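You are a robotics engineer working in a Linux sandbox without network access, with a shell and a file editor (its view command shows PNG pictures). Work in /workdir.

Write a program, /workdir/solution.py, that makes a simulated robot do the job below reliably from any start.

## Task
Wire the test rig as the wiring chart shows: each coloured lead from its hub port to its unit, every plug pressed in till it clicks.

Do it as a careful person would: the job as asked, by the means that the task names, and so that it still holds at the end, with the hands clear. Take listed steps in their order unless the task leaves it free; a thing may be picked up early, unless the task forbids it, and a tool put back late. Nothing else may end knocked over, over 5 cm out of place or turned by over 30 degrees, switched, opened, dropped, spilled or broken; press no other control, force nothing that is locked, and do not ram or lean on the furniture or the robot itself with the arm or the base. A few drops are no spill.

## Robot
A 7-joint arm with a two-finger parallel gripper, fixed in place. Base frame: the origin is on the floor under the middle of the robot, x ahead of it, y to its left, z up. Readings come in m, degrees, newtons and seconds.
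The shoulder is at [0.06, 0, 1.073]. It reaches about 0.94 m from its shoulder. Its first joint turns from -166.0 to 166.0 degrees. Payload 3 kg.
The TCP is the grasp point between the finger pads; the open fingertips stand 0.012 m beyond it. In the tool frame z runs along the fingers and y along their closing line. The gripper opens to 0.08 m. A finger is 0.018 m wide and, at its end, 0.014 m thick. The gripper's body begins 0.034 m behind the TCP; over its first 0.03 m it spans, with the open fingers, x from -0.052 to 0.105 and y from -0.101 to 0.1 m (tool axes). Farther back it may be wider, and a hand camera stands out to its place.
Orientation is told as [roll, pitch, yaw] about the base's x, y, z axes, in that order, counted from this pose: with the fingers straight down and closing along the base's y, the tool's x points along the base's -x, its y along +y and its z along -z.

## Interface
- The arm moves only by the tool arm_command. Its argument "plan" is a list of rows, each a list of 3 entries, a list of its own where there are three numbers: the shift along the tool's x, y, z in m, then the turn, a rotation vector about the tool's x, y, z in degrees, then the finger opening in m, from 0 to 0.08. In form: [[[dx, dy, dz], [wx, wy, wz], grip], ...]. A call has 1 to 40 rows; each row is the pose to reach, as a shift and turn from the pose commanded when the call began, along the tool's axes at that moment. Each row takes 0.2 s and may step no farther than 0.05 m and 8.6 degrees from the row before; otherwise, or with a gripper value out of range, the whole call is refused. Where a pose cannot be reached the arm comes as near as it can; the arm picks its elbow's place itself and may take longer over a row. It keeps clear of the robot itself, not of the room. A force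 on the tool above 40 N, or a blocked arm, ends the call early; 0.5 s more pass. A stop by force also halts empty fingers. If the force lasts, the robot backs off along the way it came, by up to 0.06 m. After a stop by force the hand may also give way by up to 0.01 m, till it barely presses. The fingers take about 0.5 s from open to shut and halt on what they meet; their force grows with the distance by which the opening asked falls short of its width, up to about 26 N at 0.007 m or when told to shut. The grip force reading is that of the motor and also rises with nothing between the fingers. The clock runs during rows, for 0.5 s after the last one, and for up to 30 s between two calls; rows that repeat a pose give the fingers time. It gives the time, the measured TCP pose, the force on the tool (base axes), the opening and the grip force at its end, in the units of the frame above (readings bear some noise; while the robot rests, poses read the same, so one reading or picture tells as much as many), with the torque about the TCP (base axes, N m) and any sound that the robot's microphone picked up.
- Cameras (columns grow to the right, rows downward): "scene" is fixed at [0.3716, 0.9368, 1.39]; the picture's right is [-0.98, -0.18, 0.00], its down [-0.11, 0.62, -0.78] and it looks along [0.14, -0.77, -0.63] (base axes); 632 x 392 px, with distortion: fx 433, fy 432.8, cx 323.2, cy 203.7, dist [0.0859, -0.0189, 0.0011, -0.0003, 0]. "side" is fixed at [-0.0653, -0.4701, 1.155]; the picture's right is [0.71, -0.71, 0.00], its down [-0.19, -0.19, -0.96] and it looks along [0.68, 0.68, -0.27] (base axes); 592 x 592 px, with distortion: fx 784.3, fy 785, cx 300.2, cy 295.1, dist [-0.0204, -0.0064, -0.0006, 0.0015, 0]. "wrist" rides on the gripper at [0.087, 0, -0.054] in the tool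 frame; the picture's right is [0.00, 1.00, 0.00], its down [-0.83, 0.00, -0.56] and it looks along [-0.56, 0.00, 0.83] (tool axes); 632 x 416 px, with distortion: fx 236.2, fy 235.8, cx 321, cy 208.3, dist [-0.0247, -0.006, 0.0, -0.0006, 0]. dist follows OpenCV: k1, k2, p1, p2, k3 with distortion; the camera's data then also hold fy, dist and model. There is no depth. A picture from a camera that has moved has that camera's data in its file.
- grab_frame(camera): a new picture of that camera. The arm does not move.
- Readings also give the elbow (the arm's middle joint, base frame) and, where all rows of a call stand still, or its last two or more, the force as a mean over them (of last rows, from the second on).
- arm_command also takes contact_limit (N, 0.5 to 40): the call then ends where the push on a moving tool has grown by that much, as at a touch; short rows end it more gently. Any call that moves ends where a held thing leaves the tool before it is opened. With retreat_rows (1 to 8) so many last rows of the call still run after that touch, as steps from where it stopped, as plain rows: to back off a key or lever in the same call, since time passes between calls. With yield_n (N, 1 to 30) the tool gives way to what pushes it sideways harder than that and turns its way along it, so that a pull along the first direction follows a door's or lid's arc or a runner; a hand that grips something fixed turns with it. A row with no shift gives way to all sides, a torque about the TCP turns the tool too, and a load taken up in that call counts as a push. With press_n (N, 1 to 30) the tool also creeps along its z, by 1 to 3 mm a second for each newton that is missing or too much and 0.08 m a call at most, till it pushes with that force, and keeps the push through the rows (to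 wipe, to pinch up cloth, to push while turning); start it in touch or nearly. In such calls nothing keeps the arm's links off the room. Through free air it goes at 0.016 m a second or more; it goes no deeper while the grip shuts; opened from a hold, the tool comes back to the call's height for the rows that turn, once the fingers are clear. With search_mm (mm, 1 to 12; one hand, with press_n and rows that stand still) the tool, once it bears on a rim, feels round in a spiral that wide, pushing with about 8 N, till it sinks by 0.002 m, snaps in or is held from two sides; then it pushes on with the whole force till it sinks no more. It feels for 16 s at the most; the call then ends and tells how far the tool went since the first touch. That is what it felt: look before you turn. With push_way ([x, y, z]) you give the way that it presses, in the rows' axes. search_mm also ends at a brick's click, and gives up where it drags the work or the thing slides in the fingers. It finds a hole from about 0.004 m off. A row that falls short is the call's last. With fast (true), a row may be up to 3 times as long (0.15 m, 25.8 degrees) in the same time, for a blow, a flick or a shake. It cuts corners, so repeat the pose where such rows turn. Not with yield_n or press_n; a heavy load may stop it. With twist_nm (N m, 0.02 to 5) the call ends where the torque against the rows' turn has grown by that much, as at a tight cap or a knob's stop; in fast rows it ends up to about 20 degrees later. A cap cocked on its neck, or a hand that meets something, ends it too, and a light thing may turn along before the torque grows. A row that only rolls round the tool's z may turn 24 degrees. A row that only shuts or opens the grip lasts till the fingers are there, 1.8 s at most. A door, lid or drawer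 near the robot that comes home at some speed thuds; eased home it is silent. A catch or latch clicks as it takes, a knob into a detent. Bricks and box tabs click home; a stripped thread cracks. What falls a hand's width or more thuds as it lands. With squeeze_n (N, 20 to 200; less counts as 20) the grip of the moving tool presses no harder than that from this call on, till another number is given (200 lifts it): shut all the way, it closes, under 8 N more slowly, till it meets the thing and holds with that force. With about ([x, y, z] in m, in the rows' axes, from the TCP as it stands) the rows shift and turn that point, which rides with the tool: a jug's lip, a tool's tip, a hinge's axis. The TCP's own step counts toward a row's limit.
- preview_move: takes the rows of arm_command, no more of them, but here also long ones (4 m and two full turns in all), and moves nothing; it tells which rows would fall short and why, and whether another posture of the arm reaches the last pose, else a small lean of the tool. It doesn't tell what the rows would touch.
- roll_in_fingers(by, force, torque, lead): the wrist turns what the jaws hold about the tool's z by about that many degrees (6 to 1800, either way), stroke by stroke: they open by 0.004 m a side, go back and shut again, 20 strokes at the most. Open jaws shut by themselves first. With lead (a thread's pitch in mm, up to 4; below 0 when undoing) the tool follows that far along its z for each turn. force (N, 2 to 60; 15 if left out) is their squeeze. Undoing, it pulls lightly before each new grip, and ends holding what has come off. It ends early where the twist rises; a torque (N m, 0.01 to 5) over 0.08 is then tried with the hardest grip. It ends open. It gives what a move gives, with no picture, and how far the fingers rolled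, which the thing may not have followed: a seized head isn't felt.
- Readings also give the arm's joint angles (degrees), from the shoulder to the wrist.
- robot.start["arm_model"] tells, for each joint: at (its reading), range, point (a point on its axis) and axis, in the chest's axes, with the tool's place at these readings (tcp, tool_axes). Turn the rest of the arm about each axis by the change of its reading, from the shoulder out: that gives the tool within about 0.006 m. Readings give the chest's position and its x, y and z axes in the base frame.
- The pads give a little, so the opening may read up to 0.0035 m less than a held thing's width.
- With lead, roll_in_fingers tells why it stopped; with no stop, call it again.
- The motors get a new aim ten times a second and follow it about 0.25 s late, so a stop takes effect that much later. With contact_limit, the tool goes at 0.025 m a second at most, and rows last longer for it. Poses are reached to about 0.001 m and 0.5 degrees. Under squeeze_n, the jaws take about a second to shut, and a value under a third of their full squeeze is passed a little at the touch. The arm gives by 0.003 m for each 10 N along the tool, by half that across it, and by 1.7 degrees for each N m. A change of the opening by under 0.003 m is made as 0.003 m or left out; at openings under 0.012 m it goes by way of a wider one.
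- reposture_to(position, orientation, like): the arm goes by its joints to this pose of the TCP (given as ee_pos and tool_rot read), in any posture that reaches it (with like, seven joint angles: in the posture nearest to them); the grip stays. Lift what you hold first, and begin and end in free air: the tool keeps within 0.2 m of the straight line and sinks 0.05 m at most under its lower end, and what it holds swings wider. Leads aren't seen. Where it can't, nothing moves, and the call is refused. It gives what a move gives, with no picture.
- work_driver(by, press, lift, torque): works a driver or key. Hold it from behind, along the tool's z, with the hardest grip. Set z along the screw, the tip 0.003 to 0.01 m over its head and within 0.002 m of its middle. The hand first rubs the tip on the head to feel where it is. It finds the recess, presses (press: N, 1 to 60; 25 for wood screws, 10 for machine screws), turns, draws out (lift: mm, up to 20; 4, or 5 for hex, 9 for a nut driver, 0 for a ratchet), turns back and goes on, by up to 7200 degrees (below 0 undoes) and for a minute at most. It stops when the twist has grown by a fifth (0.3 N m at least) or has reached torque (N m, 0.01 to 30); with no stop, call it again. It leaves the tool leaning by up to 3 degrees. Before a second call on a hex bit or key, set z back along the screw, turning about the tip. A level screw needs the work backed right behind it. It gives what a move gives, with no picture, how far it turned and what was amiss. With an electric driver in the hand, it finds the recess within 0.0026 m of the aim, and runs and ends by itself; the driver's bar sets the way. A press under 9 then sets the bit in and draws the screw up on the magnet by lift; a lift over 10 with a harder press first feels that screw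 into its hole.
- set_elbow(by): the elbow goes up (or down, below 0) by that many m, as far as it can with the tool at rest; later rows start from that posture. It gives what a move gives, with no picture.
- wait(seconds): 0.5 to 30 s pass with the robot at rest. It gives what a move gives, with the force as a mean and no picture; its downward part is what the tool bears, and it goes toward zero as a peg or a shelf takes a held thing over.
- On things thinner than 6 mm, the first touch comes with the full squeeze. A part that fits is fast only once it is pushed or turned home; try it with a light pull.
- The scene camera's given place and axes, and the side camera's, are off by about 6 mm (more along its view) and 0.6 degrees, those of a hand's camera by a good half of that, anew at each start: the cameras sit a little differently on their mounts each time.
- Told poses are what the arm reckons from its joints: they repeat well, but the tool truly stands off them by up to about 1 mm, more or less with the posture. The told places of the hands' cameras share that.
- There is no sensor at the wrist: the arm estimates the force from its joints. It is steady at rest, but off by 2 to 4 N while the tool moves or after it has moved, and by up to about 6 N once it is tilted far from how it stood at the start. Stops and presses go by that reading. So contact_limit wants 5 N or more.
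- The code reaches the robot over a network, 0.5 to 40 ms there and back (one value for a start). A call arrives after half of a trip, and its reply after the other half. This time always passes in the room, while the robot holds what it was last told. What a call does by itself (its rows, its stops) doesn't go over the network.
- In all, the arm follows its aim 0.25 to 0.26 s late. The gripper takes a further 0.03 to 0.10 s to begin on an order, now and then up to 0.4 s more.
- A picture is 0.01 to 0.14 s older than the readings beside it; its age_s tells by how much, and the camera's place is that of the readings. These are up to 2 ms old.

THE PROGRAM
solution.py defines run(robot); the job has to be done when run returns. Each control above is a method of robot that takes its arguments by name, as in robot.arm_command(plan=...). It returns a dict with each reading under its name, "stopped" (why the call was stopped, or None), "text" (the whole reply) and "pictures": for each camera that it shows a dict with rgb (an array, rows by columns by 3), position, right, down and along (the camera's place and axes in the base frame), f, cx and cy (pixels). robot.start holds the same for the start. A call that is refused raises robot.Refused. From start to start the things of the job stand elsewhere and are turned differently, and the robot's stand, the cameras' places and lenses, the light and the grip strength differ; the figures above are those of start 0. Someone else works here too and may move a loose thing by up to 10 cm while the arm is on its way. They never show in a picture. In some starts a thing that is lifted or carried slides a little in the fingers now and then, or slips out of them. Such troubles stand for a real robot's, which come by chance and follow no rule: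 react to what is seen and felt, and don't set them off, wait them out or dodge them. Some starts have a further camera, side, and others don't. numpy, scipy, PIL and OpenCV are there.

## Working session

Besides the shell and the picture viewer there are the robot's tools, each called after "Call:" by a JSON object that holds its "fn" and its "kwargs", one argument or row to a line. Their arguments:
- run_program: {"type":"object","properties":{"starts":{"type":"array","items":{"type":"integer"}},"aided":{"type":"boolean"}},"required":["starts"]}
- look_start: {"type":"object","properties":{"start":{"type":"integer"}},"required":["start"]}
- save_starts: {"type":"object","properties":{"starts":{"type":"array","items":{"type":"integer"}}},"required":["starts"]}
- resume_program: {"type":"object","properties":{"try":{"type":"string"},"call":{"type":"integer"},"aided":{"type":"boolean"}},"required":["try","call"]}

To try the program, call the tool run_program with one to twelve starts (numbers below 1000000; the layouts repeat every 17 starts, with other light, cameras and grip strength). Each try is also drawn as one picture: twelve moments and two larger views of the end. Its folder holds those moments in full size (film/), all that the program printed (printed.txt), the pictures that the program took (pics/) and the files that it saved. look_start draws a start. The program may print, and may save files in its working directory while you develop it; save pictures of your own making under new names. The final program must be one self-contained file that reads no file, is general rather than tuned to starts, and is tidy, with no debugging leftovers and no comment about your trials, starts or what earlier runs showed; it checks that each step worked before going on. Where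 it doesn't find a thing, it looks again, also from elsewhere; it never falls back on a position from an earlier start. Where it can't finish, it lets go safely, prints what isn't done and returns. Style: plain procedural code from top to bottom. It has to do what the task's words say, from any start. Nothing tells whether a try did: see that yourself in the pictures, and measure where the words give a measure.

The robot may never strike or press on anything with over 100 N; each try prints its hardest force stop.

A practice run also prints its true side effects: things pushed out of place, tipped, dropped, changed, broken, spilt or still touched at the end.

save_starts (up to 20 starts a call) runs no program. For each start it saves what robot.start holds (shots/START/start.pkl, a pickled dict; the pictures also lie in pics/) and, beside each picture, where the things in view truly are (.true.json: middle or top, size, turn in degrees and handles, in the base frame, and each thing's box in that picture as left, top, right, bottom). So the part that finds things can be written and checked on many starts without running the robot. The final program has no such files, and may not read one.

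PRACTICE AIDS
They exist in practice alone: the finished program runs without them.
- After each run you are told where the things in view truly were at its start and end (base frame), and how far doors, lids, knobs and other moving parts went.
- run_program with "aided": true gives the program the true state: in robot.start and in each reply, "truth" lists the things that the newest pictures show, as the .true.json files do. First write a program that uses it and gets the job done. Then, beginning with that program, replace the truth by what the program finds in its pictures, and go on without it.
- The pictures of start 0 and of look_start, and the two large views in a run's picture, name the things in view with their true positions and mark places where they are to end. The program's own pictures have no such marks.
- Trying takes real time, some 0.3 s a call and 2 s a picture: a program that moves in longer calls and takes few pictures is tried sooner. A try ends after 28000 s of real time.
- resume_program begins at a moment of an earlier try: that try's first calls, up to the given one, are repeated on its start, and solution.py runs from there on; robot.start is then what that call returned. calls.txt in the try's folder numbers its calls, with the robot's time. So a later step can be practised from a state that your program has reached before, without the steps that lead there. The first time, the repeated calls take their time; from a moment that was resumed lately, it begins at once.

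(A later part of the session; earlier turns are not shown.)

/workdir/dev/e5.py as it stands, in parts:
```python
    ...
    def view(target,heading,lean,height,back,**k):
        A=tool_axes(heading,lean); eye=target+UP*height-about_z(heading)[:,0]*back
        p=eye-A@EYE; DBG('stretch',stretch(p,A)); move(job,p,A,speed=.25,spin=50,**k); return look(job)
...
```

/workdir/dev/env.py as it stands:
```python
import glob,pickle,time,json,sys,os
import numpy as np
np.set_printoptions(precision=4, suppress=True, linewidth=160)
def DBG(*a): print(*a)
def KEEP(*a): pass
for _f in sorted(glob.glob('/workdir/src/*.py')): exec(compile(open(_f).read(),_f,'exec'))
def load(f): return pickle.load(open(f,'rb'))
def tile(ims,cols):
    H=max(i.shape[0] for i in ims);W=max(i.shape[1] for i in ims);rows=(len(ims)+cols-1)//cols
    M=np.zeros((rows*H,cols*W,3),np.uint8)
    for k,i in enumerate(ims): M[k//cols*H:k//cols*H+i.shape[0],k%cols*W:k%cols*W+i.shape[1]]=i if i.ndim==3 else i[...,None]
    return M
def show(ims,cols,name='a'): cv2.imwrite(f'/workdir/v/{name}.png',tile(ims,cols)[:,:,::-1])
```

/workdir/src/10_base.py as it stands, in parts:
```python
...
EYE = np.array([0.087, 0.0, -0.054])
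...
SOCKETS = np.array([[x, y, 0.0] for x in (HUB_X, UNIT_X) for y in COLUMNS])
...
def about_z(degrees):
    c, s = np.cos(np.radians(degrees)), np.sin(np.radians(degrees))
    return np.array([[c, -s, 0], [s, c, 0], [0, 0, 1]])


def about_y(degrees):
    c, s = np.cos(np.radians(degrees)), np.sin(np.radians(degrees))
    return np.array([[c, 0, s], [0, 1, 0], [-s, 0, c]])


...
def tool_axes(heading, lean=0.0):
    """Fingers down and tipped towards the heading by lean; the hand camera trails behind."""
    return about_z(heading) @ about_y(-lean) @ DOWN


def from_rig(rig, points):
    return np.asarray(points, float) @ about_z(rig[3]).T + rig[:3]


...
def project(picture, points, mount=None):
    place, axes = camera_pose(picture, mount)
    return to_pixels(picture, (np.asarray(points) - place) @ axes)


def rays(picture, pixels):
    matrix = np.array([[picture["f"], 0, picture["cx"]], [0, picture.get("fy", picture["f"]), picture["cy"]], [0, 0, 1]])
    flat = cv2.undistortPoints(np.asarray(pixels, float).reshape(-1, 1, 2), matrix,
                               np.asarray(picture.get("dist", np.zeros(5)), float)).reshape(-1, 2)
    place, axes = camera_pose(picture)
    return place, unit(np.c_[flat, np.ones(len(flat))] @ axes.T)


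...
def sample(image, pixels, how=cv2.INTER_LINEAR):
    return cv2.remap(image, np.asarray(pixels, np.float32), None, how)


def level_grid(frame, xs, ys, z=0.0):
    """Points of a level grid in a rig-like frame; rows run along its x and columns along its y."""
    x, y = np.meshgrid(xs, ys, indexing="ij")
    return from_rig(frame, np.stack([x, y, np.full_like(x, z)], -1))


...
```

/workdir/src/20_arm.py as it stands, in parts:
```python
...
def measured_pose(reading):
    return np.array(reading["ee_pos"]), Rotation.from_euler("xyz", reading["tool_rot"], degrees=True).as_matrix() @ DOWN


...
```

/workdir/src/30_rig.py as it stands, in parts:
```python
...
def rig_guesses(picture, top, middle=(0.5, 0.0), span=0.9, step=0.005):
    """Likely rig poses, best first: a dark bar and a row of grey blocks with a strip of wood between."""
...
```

View /workdir/v/b.png

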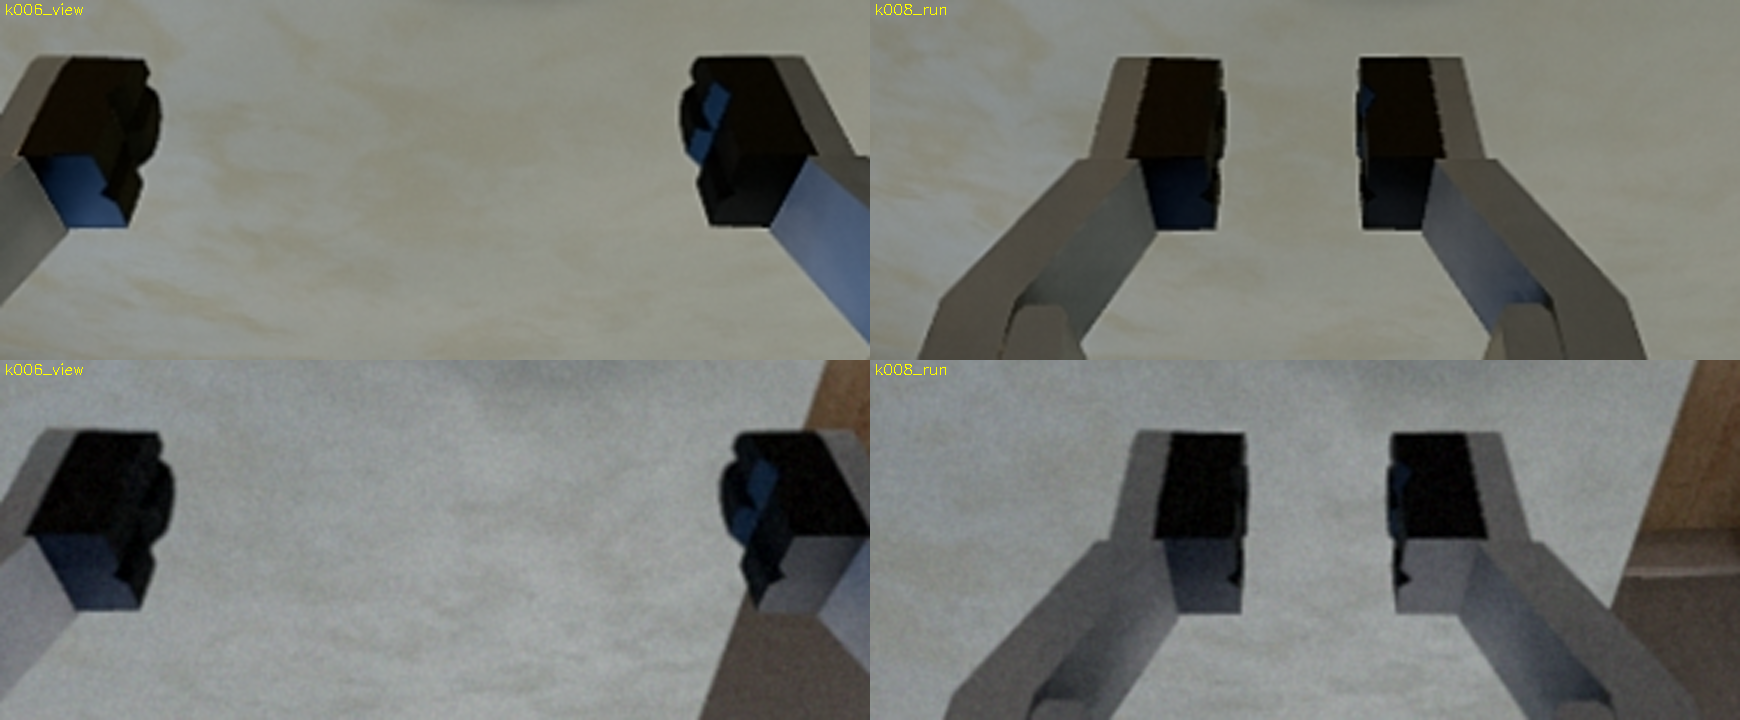

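```bash
cd /workdir; cat >> src/10_base.py <<'EOF'


def box_corners(low, high):
    return np.array([[x, y, z] for x in (low[0], high[0]) for y in (low[1], high[1]) for z in (low[2], high[2])])


def finger_parts(opening):
    """Corners of the convex pieces of both fingers, in the tool frame."""
    inner = opening / 2
    tip = box_corners((-0.009, inner, -0.0065), (0.009, inner + 0.0145, 0.012))
    shank = np.r_[box_corners((-0.009, inner + 0.008, -0.006), (0.009, inner + 0.016, -0.006)),
                  box_corners((-0.0105, inner + 0.014, -0.045), (0.0105, inner + 0.028, -0.026))]
    return [part * [1, side, 1] for side in (1, -1) for part in (tip, shank)]


def clear_of_hand(picture, margin=1):
    """1 where the picture shows the room and 0 where it shows the gripper."""
    mask = np.ones(picture["rgb"].shape[:2], np.uint8)
    if "tool" in picture:
        place, axes = picture["tool"]
        for part in finger_parts(picture["opening"]):
            outline = cv2.convexHull(np.round(project(picture, part @ axes.T + place) * 16).astype(np.int32))
            cv2.fillConvexPoly(mask, outline, 0, shift=4)
        mask[int(0.91 * len(mask)):] = 0
        mask = cv2.erode(mask, np.ones((2 * margin + 1,) * 2, np.uint8))
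    return mask.astype(np.float32)


def fine_peak(scores):
    """Index of the greatest score, to a fraction of a step, and that score."""
    top = np.unravel_index(scores.argmax(), scores.shape)
    fine = np.array(top, float)
    for axis, index in enumerate(top):
        if 0 < index < scores.shape[axis] - 1:
            low, mid, high = (scores[top[:axis] + (index + k,) + top[axis + 1:]] for k in (-1, 0, 1))
            fine[axis] += 0.5 * (low - high) / min(low - 2 * mid + high, -1e-9)
    return fine, scores[top]
EOF
cat >> src/30_rig.py <<'EOF'


PLAN_STEP = 0.0005
PLAN_XS, PLAN_YS = np.arange(-0.135, 0.0751, PLAN_STEP), np.arange(-0.16, 0.1601, PLAN_STEP)


def plan_view(picture, rig):
    """The sockets' plane as seen from straight above: its fine detail, and where it is in view."""
    pixels = project(picture, level_grid(rig, PLAN_XS, PLAN_YS))
    grey = np.sqrt(picture["rgb"].astype(np.float32).mean(2) + 4)
    seen = sample(clear_of_hand(picture, 3), pixels) > 0.99
    flat = sample(grey, pixels, cv2.INTER_CUBIC) * seen
    smooth = cv2.GaussianBlur(flat, (0, 0), 6) / (cv2.GaussianBlur(seen.astype(np.float32), (0, 0), 6) + 1e-6)
    return cv2.GaussianBlur((flat - smooth) * seen, (0, 0), 1.0), seen


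def plan_window(centre, half):
    i, j = int(round((centre[0] - PLAN_XS[0]) / PLAN_STEP)), int(round((centre[1] - PLAN_YS[0]) / PLAN_STEP))
    a, b = (int(round(size / PLAN_STEP)) for size in half)
    return slice(i - a, i + a + 1), slice(j - b, j + b + 1)


def roundness(detail):
    """How much each place is the middle of a small outline that looks the same when turned half round."""
    gx, gy = cv2.Sobel(detail, -1, 0, 1)[::2, ::2], cv2.Sobel(detail, -1, 1, 0)[::2, ::2]
    size = np.hypot(gx, gy)
    gx, gy = (g / (size + 2 * np.median(size) + 1e-6) for g in (gx, gy))
    votes = np.zeros((2,) + gx.shape, np.float32)
    for a in range(0, 8):
        for b in range(-9, 10):
            if a > 0 or b > 0:
                for k, g in enumerate((gx, gy)):
                    votes[k] -= np.roll(g, (a, b), (0, 1)) * np.roll(g, (-a, -b), (0, 1))
    energy = [cv2.boxFilter(g * g, -1, (19, 15), normalize=False) / 2 + 1.5 for g in (gx, gy)]
    return np.minimum(votes[0] / energy[0], votes[1] / energy[1])


def socket_middles(picture, rig):
    """Rig-frame points where the sockets' middles appear, near where they are expected, and which were seen."""
    detail, seen = plan_view(picture, rig)
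    points, good = SOCKETS.copy(), np.zeros(len(SOCKETS), bool)
    for k, socket in enumerate(SOCKETS):
        inner, outer = plan_window(socket, (0.009, 0.011)), plan_window(socket, (0.013, 0.015))
        peak, score = fine_peak(cv2.matchTemplate(detail[outer], detail[inner][::-1, ::-1].copy(), cv2.TM_CCOEFF_NORMED))
        points[k, :2] += (peak - 8) * PLAN_STEP / 2
        good[k] = score > 0.55 and seen[inner].all() and np.abs(peak - 8).max() < 7.5
    return points, good


def fit_sockets(picture, rig):
    """Lays the pattern of ten sockets on a close picture. Gives the rig pose and the picture fitted to it, or None."""
    votes = cv2.GaussianBlur(cv2.dilate(roundness(plan_view(picture, rig)[0]), np.ones((3, 3))), (0, 0), 1)
    votes = np.pad(votes, 30)
    best = (-1.0, None)
    for scale in np.arange(0.92, 1.081, 0.01):
        for angle in np.arange(-8, 8.1, 0.5):
            spots = scale * SOCKETS @ about_z(angle).T
            index = np.round((spots[:, :2] - [PLAN_XS[0], PLAN_YS[0]]) / 0.001).astype(int) + 30
            total = sum(votes[i - 20:i + 21, j - 20:j + 21] for i, j in index)
            peak, score = fine_peak(total)
            if score > best[0]:
                best = (score, spots + np.r_[(peak - 20) * 0.001, 0])
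    points, good = best[1], np.ones(len(SOCKETS), bool)
    fitted = dict(picture)
    for _ in range(3):
        pixels = project(fitted, from_rig(rig, points[good]))
        rig = least_squares(lambda r: (project(picture, from_rig(r, SOCKETS[good])) - pixels).ravel(), rig,
                            loss="soft_l1", x_scale=[1, 1, 1, 500]).x
        fit = least_squares(lambda m: np.r_[(project(picture, from_rig(rig, SOCKETS[good]), picture["mount"] + m) - pixels).ravel(),
                                            10 * m], np.zeros(6), loss="soft_l1", f_scale=0.3)
        fitted["mount"] = picture["mount"] + fit.x
        points, good = socket_middles(fitted, rig)
        if good.sum() < 7:
            return None
    errors = np.linalg.norm(points - SOCKETS, axis=1)
    DBG('sockets', best[0], good.sum(), errors * 1000, rig)
    return (rig, fitted) if (good & (errors < 0.0006)).sum() >= 7 else None


def learn_marks(picture, rig):
    """Remembers how each socket and each half of its label look, to find the rig again by them."""
    detail, seen = plan_view(picture, rig)
    marks = []
    for socket in SOCKETS:
        for shift, half in (((0, 0), (0.009, 0.011)), ((-0.018, 0.01), (0.007, 0.011)), ((-0.018, -0.01), (0.007, 0.011))):
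            centre = socket + np.r_[shift, 0]
            if seen[plan_window(centre, half)].all():
                marks.append((centre, np.array(half), detail[plan_window(centre, half)].copy()))
    return marks


def match_marks(picture, rig, marks, reach):
    """Rig-frame places of the marks that show near their expected places, and the pixels where they do."""
    detail, seen = plan_view(picture, rig)
    centres, spots = [], []
    for centre, half, patch in marks:
        if seen[plan_window(centre, half)].mean() > 0.9:
            scores = cv2.matchTemplate(detail[plan_window(centre, half + reach)], patch, cv2.TM_CCOEFF_NORMED)
            peak, score = fine_peak(scores)
            if score > 0.62:
                centres.append(centre)
                spots.append(centre + np.r_[(peak - (len(scores) - 1) / 2) * PLAN_STEP, 0])
    if len(centres) < 4:
        return np.zeros((0, 3)), np.zeros((0, 2))
    centres, spots = np.array(centres), np.array(spots)
    agree = cv2.estimateAffinePartial2D(centres[:, :2] * 1000, spots[:, :2] * 1000, ransacReprojThreshold=1.5)[1].ravel() > 0
    return centres[agree], project(picture, from_rig(rig, spots[agree]))


def pad_edges(picture):
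    """Pixels on the tips and on the backs of the two black finger pads, with the tool axis and the value that each marks."""
    place, axes = picture["tool"]
    grey = cv2.GaussianBlur(picture["rgb"].astype(np.float32).mean(2), (0, 0), 0.5)
    step = 0.0001
    ys, zs = np.arange(-0.01, 0.02, step), np.arange(-0.02, 0.028, step)
    y, z = np.meshgrid(ys, zs, indexing="ij")
    edges = []
    for side in (1, -1):
        grid = np.stack([np.full_like(y, PAD_FACE), side * (picture["opening"] / 2 + y), z], -1)
        pixels = project(picture, grid @ axes.T + place)
        face = sample(grey, pixels, cv2.INTER_CUBIC)
        level = np.log(np.maximum(face, 0) + 10)
        tip_inside, back_inside = cv2.blur(level, (20, 60)), cv2.blur(level, (130, 20))
        rise_tip = np.roll(tip_inside, (45, -14), (0, 1)) - np.roll(tip_inside, (45, 14), (0, 1))
        rise_back = np.roll(back_inside, (-14, 85), (0, 1)) - np.roll(back_inside, (14, 85), (0, 1))
        corner = (np.minimum(rise_tip, rise_back) + 0.3 * (rise_tip + rise_back))[100:-25, 180:-25]
        i, j = np.array(np.unravel_index(corner.argmax(), corner.shape)) + [100, 180]
        if min(rise_tip[i, j], rise_back[i, j]) < 0.5:
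            continue
        for axis, profile, line, value in (
                (2, face[i - 70:i - 20, j - 22:j + 23].mean(0), pixels[i - 45, j - 22:j + 23], PAD_TIP),
                (1, face[i - 18:i + 19, j - 140:j - 30].mean(1), pixels[i - 18:i + 19, j - 85],
                 side * (picture["opening"] / 2 + PAD_BACK))):
            dark = (profile[-5:].mean() - profile) / (profile[-5:].mean() - profile[:5].mean())
            at = np.clip((dark - 0.25) * 2, 0, 1).sum() - 0.5
            edges.append(([np.interp(at, np.arange(len(line)), line[:, k]) for k in (0, 1)], axis, value))
    return edges


def pad_errors(picture, edges, mount):
    """How far, in the tool frame, the seen pad edges lie from where they are."""
    place, axes = picture["tool"]
    eye, ways = rays(dict(picture, mount=mount), [edge[0] for edge in edges])
    eye, ways = (eye - place) @ axes, ways @ axes
    points = eye + ways * ((PAD_FACE - eye[0]) / ways[:, :1])
    return np.array([point[axis] - value for point, (_, axis, value) in zip(points, edges)])


def calibrate(pictures, rig, marks, pad_weight=5000):
    """Solves for how the hand camera sits and where the rig is, from the rig's marks and the finger pads."""
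    matches = [match_marks(picture, rig, marks, 0.014) for picture in pictures]
    pads = [pad_edges(picture) for picture in pictures]

    def errors(x):
        parts = [x[:3] / 0.003, x[3:6] / 0.007]
        for k, (picture, (centres, pixels), edges) in enumerate(zip(pictures, matches, pads)):
            play = x[10 + 6 * k:16 + 6 * k]
            parts += [(project(picture, from_rig(x[6:10], centres), x[:6] + play) - pixels).ravel() / 0.2,
                      play[:3] / 0.0004, play[3:] / 0.001]
            if edges:
                parts.append(pad_errors(picture, edges, x[:6]) * pad_weight)
        return np.concatenate(parts)

    fit = least_squares(errors, np.r_[np.zeros(6), rig, np.zeros(6 * len(pictures))], loss="soft_l1", f_scale=2, x_scale="jac")
    DBG('calibrate', [len(m[0]) for m in matches], [len(p) for p in pads], fit.x[:10], 'rms', np.sqrt(np.mean(fit.fun ** 2)))
    return fit.x[:6], fit.x[6:10], [len(centres) for centres, _ in matches]
EOF
sed -i 's/^EYE = .*/&\nPAD_FACE, PAD_BACK, PAD_TIP = 0.009, 0.0095, 0.012/' src/10_base.py
cat > /tmp/t.py <<'EOF'
exec(open('dev/env.py').read())
ims=[]
for st in (0,3,11,13):
    D=[load(f) for f in sorted(glob.glob(f'runs/007_start{st}/k*.pkl'))];P=[d['pic'] for d in D]
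    t=time.time();g=rig_guesses(P[0],.794);print(st,time.time()-t,[(t['centre'],t['yaw']) for t in D[1]['truth'] if 'rig' in t['name']])
    t=time.time();rig,f=fit_sockets(P[1],g[0]);print(time.time()-t)
    marks=learn_marks(f,rig)
    t=time.time();m,r,n=calibrate(P[1:5],rig,marks,0);print(time.time()-t)
    for p in P[1:8]:
        e=pad_edges(p)
        if e: print('   ',p['opening'],pad_errors(p,e,m)*1000)
EOF
python3 /tmp/t.py | grep -v "guess 0.[12]"
```

```text
guess 0.518 [  0.54    0.445   0.794 -24.   ]
0 0.8731343746185303 [([0.539, 0.454, 0.785], -111.0)]
sockets 3.8591762 8 [0.0163 0.1449 0.0803 0.0243 0.041  0.1084 2.8284 0.1288 0.0599 0.2426] [  0.54     0.4499   0.7907 -20.788 ]
0.20204520225524902
calibrate [29, 26, 27, 25] [4, 4, 4, 4] [  0.0026  -0.0012  -0.0024  -0.0046   0.003    0.0015   0.5401   0.4534   0.793  -20.8376] rms 0.5134190881426768
0.5099403858184814
    0.08 [ 2.2785  9.623  -1.9872  0.3586]
    0.08 [-2.0395 -0.2224 -2.1846  0.2555]
    0.08 [-2.8568 -0.0342 -2.5076  0.3676]
    0.08 [-2.2432 -0.0556 -2.2356  0.2879]
    0.08 [-2.2124 -0.0751 -2.2363  0.3629]
    0.05 [-2.0579 -0.038  -2.116   0.2138]
    0.02 [-2.1242 -0.0336 -2.2204  0.197 ]
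guess 0.497 [  0.565   0.385   0.794 -12.   ]
3 0.8882226943969727 [([0.559, 0.389, 0.785], -100.0)]
sockets 4.2162056 8 [0.1049 0.1214 0.0865 0.0689 0.0152 0.5615 0.106  0.153  0.0552 1.7155] [  0.5646   0.386    0.7899 -10.1753]
0.1835649013519287
calibrate [28, 26, 27, 24] [4, 4, 4, 4] [  0.0014  -0.0036  -0.0041   0.0015  -0.0005   0.0063   0.5596   0.3883   0.7921 -10.5104] rms 0.5231641569375188
0.4852638244628906
    0.0801 [-0.4981 -0.7055 -1.7826  0.087 ]
    0.0801 [-0.7908 -0.052  -0.8633  0.2324]
    0.0801 [-1.5773 -0.4176 -0.3691  0.4871]
    0.0801 [-0.9371 -0.2387 -1.1154 -0.2776]
    0.0801 [-1.1255  0.138  -1.4161  0.4621]
    0.0501 [-1.0861 -0.1165 -1.0444  0.1189]
    0.0199 [-0.9316  0.0419 -0.9473  0.225 ]
guess 0.572 [0.68  0.43  0.794 6.   ]
11 0.8695573806762695 [([0.675, 0.431, 0.785], -85.0)]
sockets 2.6992831 8 [0.0803 0.0635 0.0877 0.0595 0.0566 2.8284 0.0684 0.1938 0.146  1.3351] [0.6778 0.4314 0.7963 4.6761]
0.18982744216918945
calibrate [28, 27, 26, 24] [4, 4, 4, 4] [-0.001  -0.001   0.003   0.0037 -0.0011 -0.0022  0.6771  0.4303  0.793   4.7962] rms 0.4841216481756694
0.4511892795562744
    0.0801 [-1.5912 -0.7467 -1.6764  0.2108]
    0.0801 [-1.7024 -0.0966 -1.8238  0.3571]
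    0.0801 [-1.6039 -0.3161 -1.9     0.3815]
    0.0801 [-1.038   0.269   7.2129  0.6551]
    0.0801 [-1.1962  0.1131 -1.1905  0.5765]
    0.0499 [-1.7492  0.0568 -1.8526  0.2979]
    0.02 [-1.7709  0.0089 -1.8751  0.368 ]
guess 0.572 [ 0.535  0.49   0.794 30.   ]
13 0.8828494548797607 [([0.537, 0.49, 0.785], -61.0)]
sockets 4.029884 8 [0.0548 0.074  0.0681 0.054  0.0219 0.2697 0.1511 0.1014 0.2885 0.2071] [ 0.5375  0.4877  0.7903 29.0909]
0.18642425537109375
calibrate [28, 28, 27, 22] [4, 4, 4, 4] [ 0.0021  0.0021 -0.0024 -0.0022  0.0022  0.0025  0.5373  0.4904  0.7934 28.9518] rms 0.5421692899674369
0.4367196559906006
    0.0801 [-2.5124 -0.0348 -2.4229  0.3754]
    0.0801 [-2.2862  0.2805 -2.3709  0.729 ]
    0.0801 [-2.3175 -0.0598 -2.9223  0.2514]
    0.0801 [-2.6035 -0.285  -2.0577  0.3633]
    0.0801 [-2.983  -0.0141 -3.042   1.0837]
    0.0499 [-2.8205 -0.1013 -2.9679  0.5158]
    0.02 [-3.0738 -0.0197 -3.1489  0.5851]
```

```bash
cd /workdir; cat > /tmp/t.py <<'EOF'
exec(open('dev/env.py').read())
import itertools
V=[(load('runs/003_start12/k_k_scene.pkl')['pic'],np.array([.55,.55,1.15]),tool_axes(0)),(load('runs/003_start12/k_l_side.pkl')['pic'],np.array([.4,.1,1.2]),tool_axes(-45))]
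for i,c in ((0,'side'),(14,'scene'),(8,'scene'),(11,'scene')):
    s=load(f'shots/{i}/start.pkl');V.append((s['pictures'][c],)+measured_pose(s))
cube=box_corners((-.0125,-.0125,-.025),(.0125,.0125,0))@about_y(-34).T+EYE+about_y(-34)@[0,0,.0125]
parts=[box_corners((-.052,-.02,-.095),(-.031,.02,-.055)),cube,np.r_[box_corners((-.018,-.1,-.034),(.018,.1,-.034)),box_corners((-.027,-.1,-.08),(.027,.1,-.08))][[0,8,2,10,4,12,6,14]]]
ims=[]
for p,t,A in V:
    c=project(p,t+A@[.02,0,-.06]);sc=np.linalg.norm(t-p['position'])/p['f']/.00045
    im=cv2.warpAffine(p['rgb'],np.array([[sc,0,300-sc*c[0]],[0,sc,225-sc*c[1]]]),(600,450),flags=cv2.INTER_CUBIC)
    im=(255*(im/255)**.6).astype(np.uint8)
    for B in parts:
        uv=((project(p,B@A.T+t)-c)*sc+[300,225]).round().astype(int)
        for a,b in itertools.combinations(range(8),2):
            if bin(a^b).count('1')==1: cv2.line(im,tuple(map(int,uv[a])),tuple(map(int,uv[b])),(255,0,0),1)
    ims.append(im)
show(ims,3)
EOF
python3 /tmp/t.py
```

```text
(no output)
```

View /workdir/v/a.png

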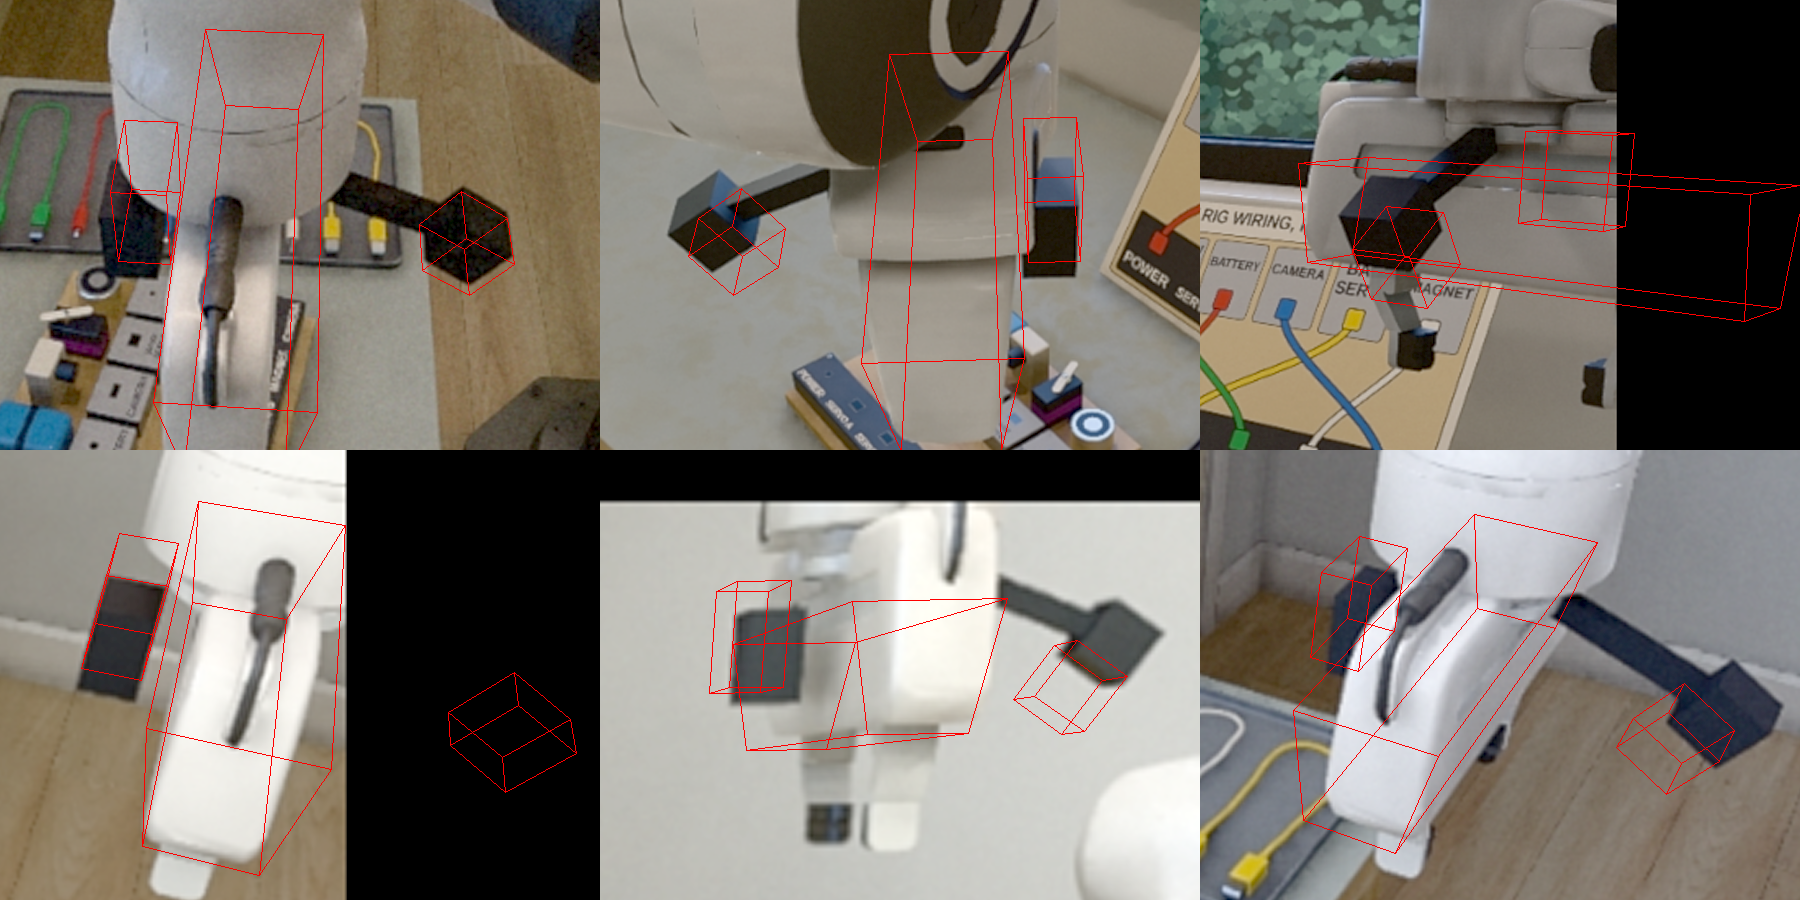

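```bash
cd /workdir; cat > /tmp/t.py <<'EOF'
exec(open('dev/env.py').read())
ims=[]
for i in range(17):
    s=load(f'shots/{i}/start.pkl');p=s['pictures']['scene']
    t=[x for x in json.load(open(f'shots/{i}/pics/000_scene.true.json'))['things'] if x['name']=='green plug'][1]
    fr=np.array(t['centre'][:2]+[.75,t['yaw']+180])
    im=sample(p['rgb'],project(p,level_grid(fr,np.arange(.25,-.45,-.002),np.arange(.42,-.2,-.002))))
    im=(255*(im/255)**.7).astype(np.uint8)
    cv2.rectangle(im,(215,75),(260,175),(255,0,255),1);cv2.putText(im,str(i),(4,340),0,.6,(255,255,0),1)
    ims.append(im)
show(ims,6)
EOF
python3 /tmp/t.py
```

```text
(no output)
```

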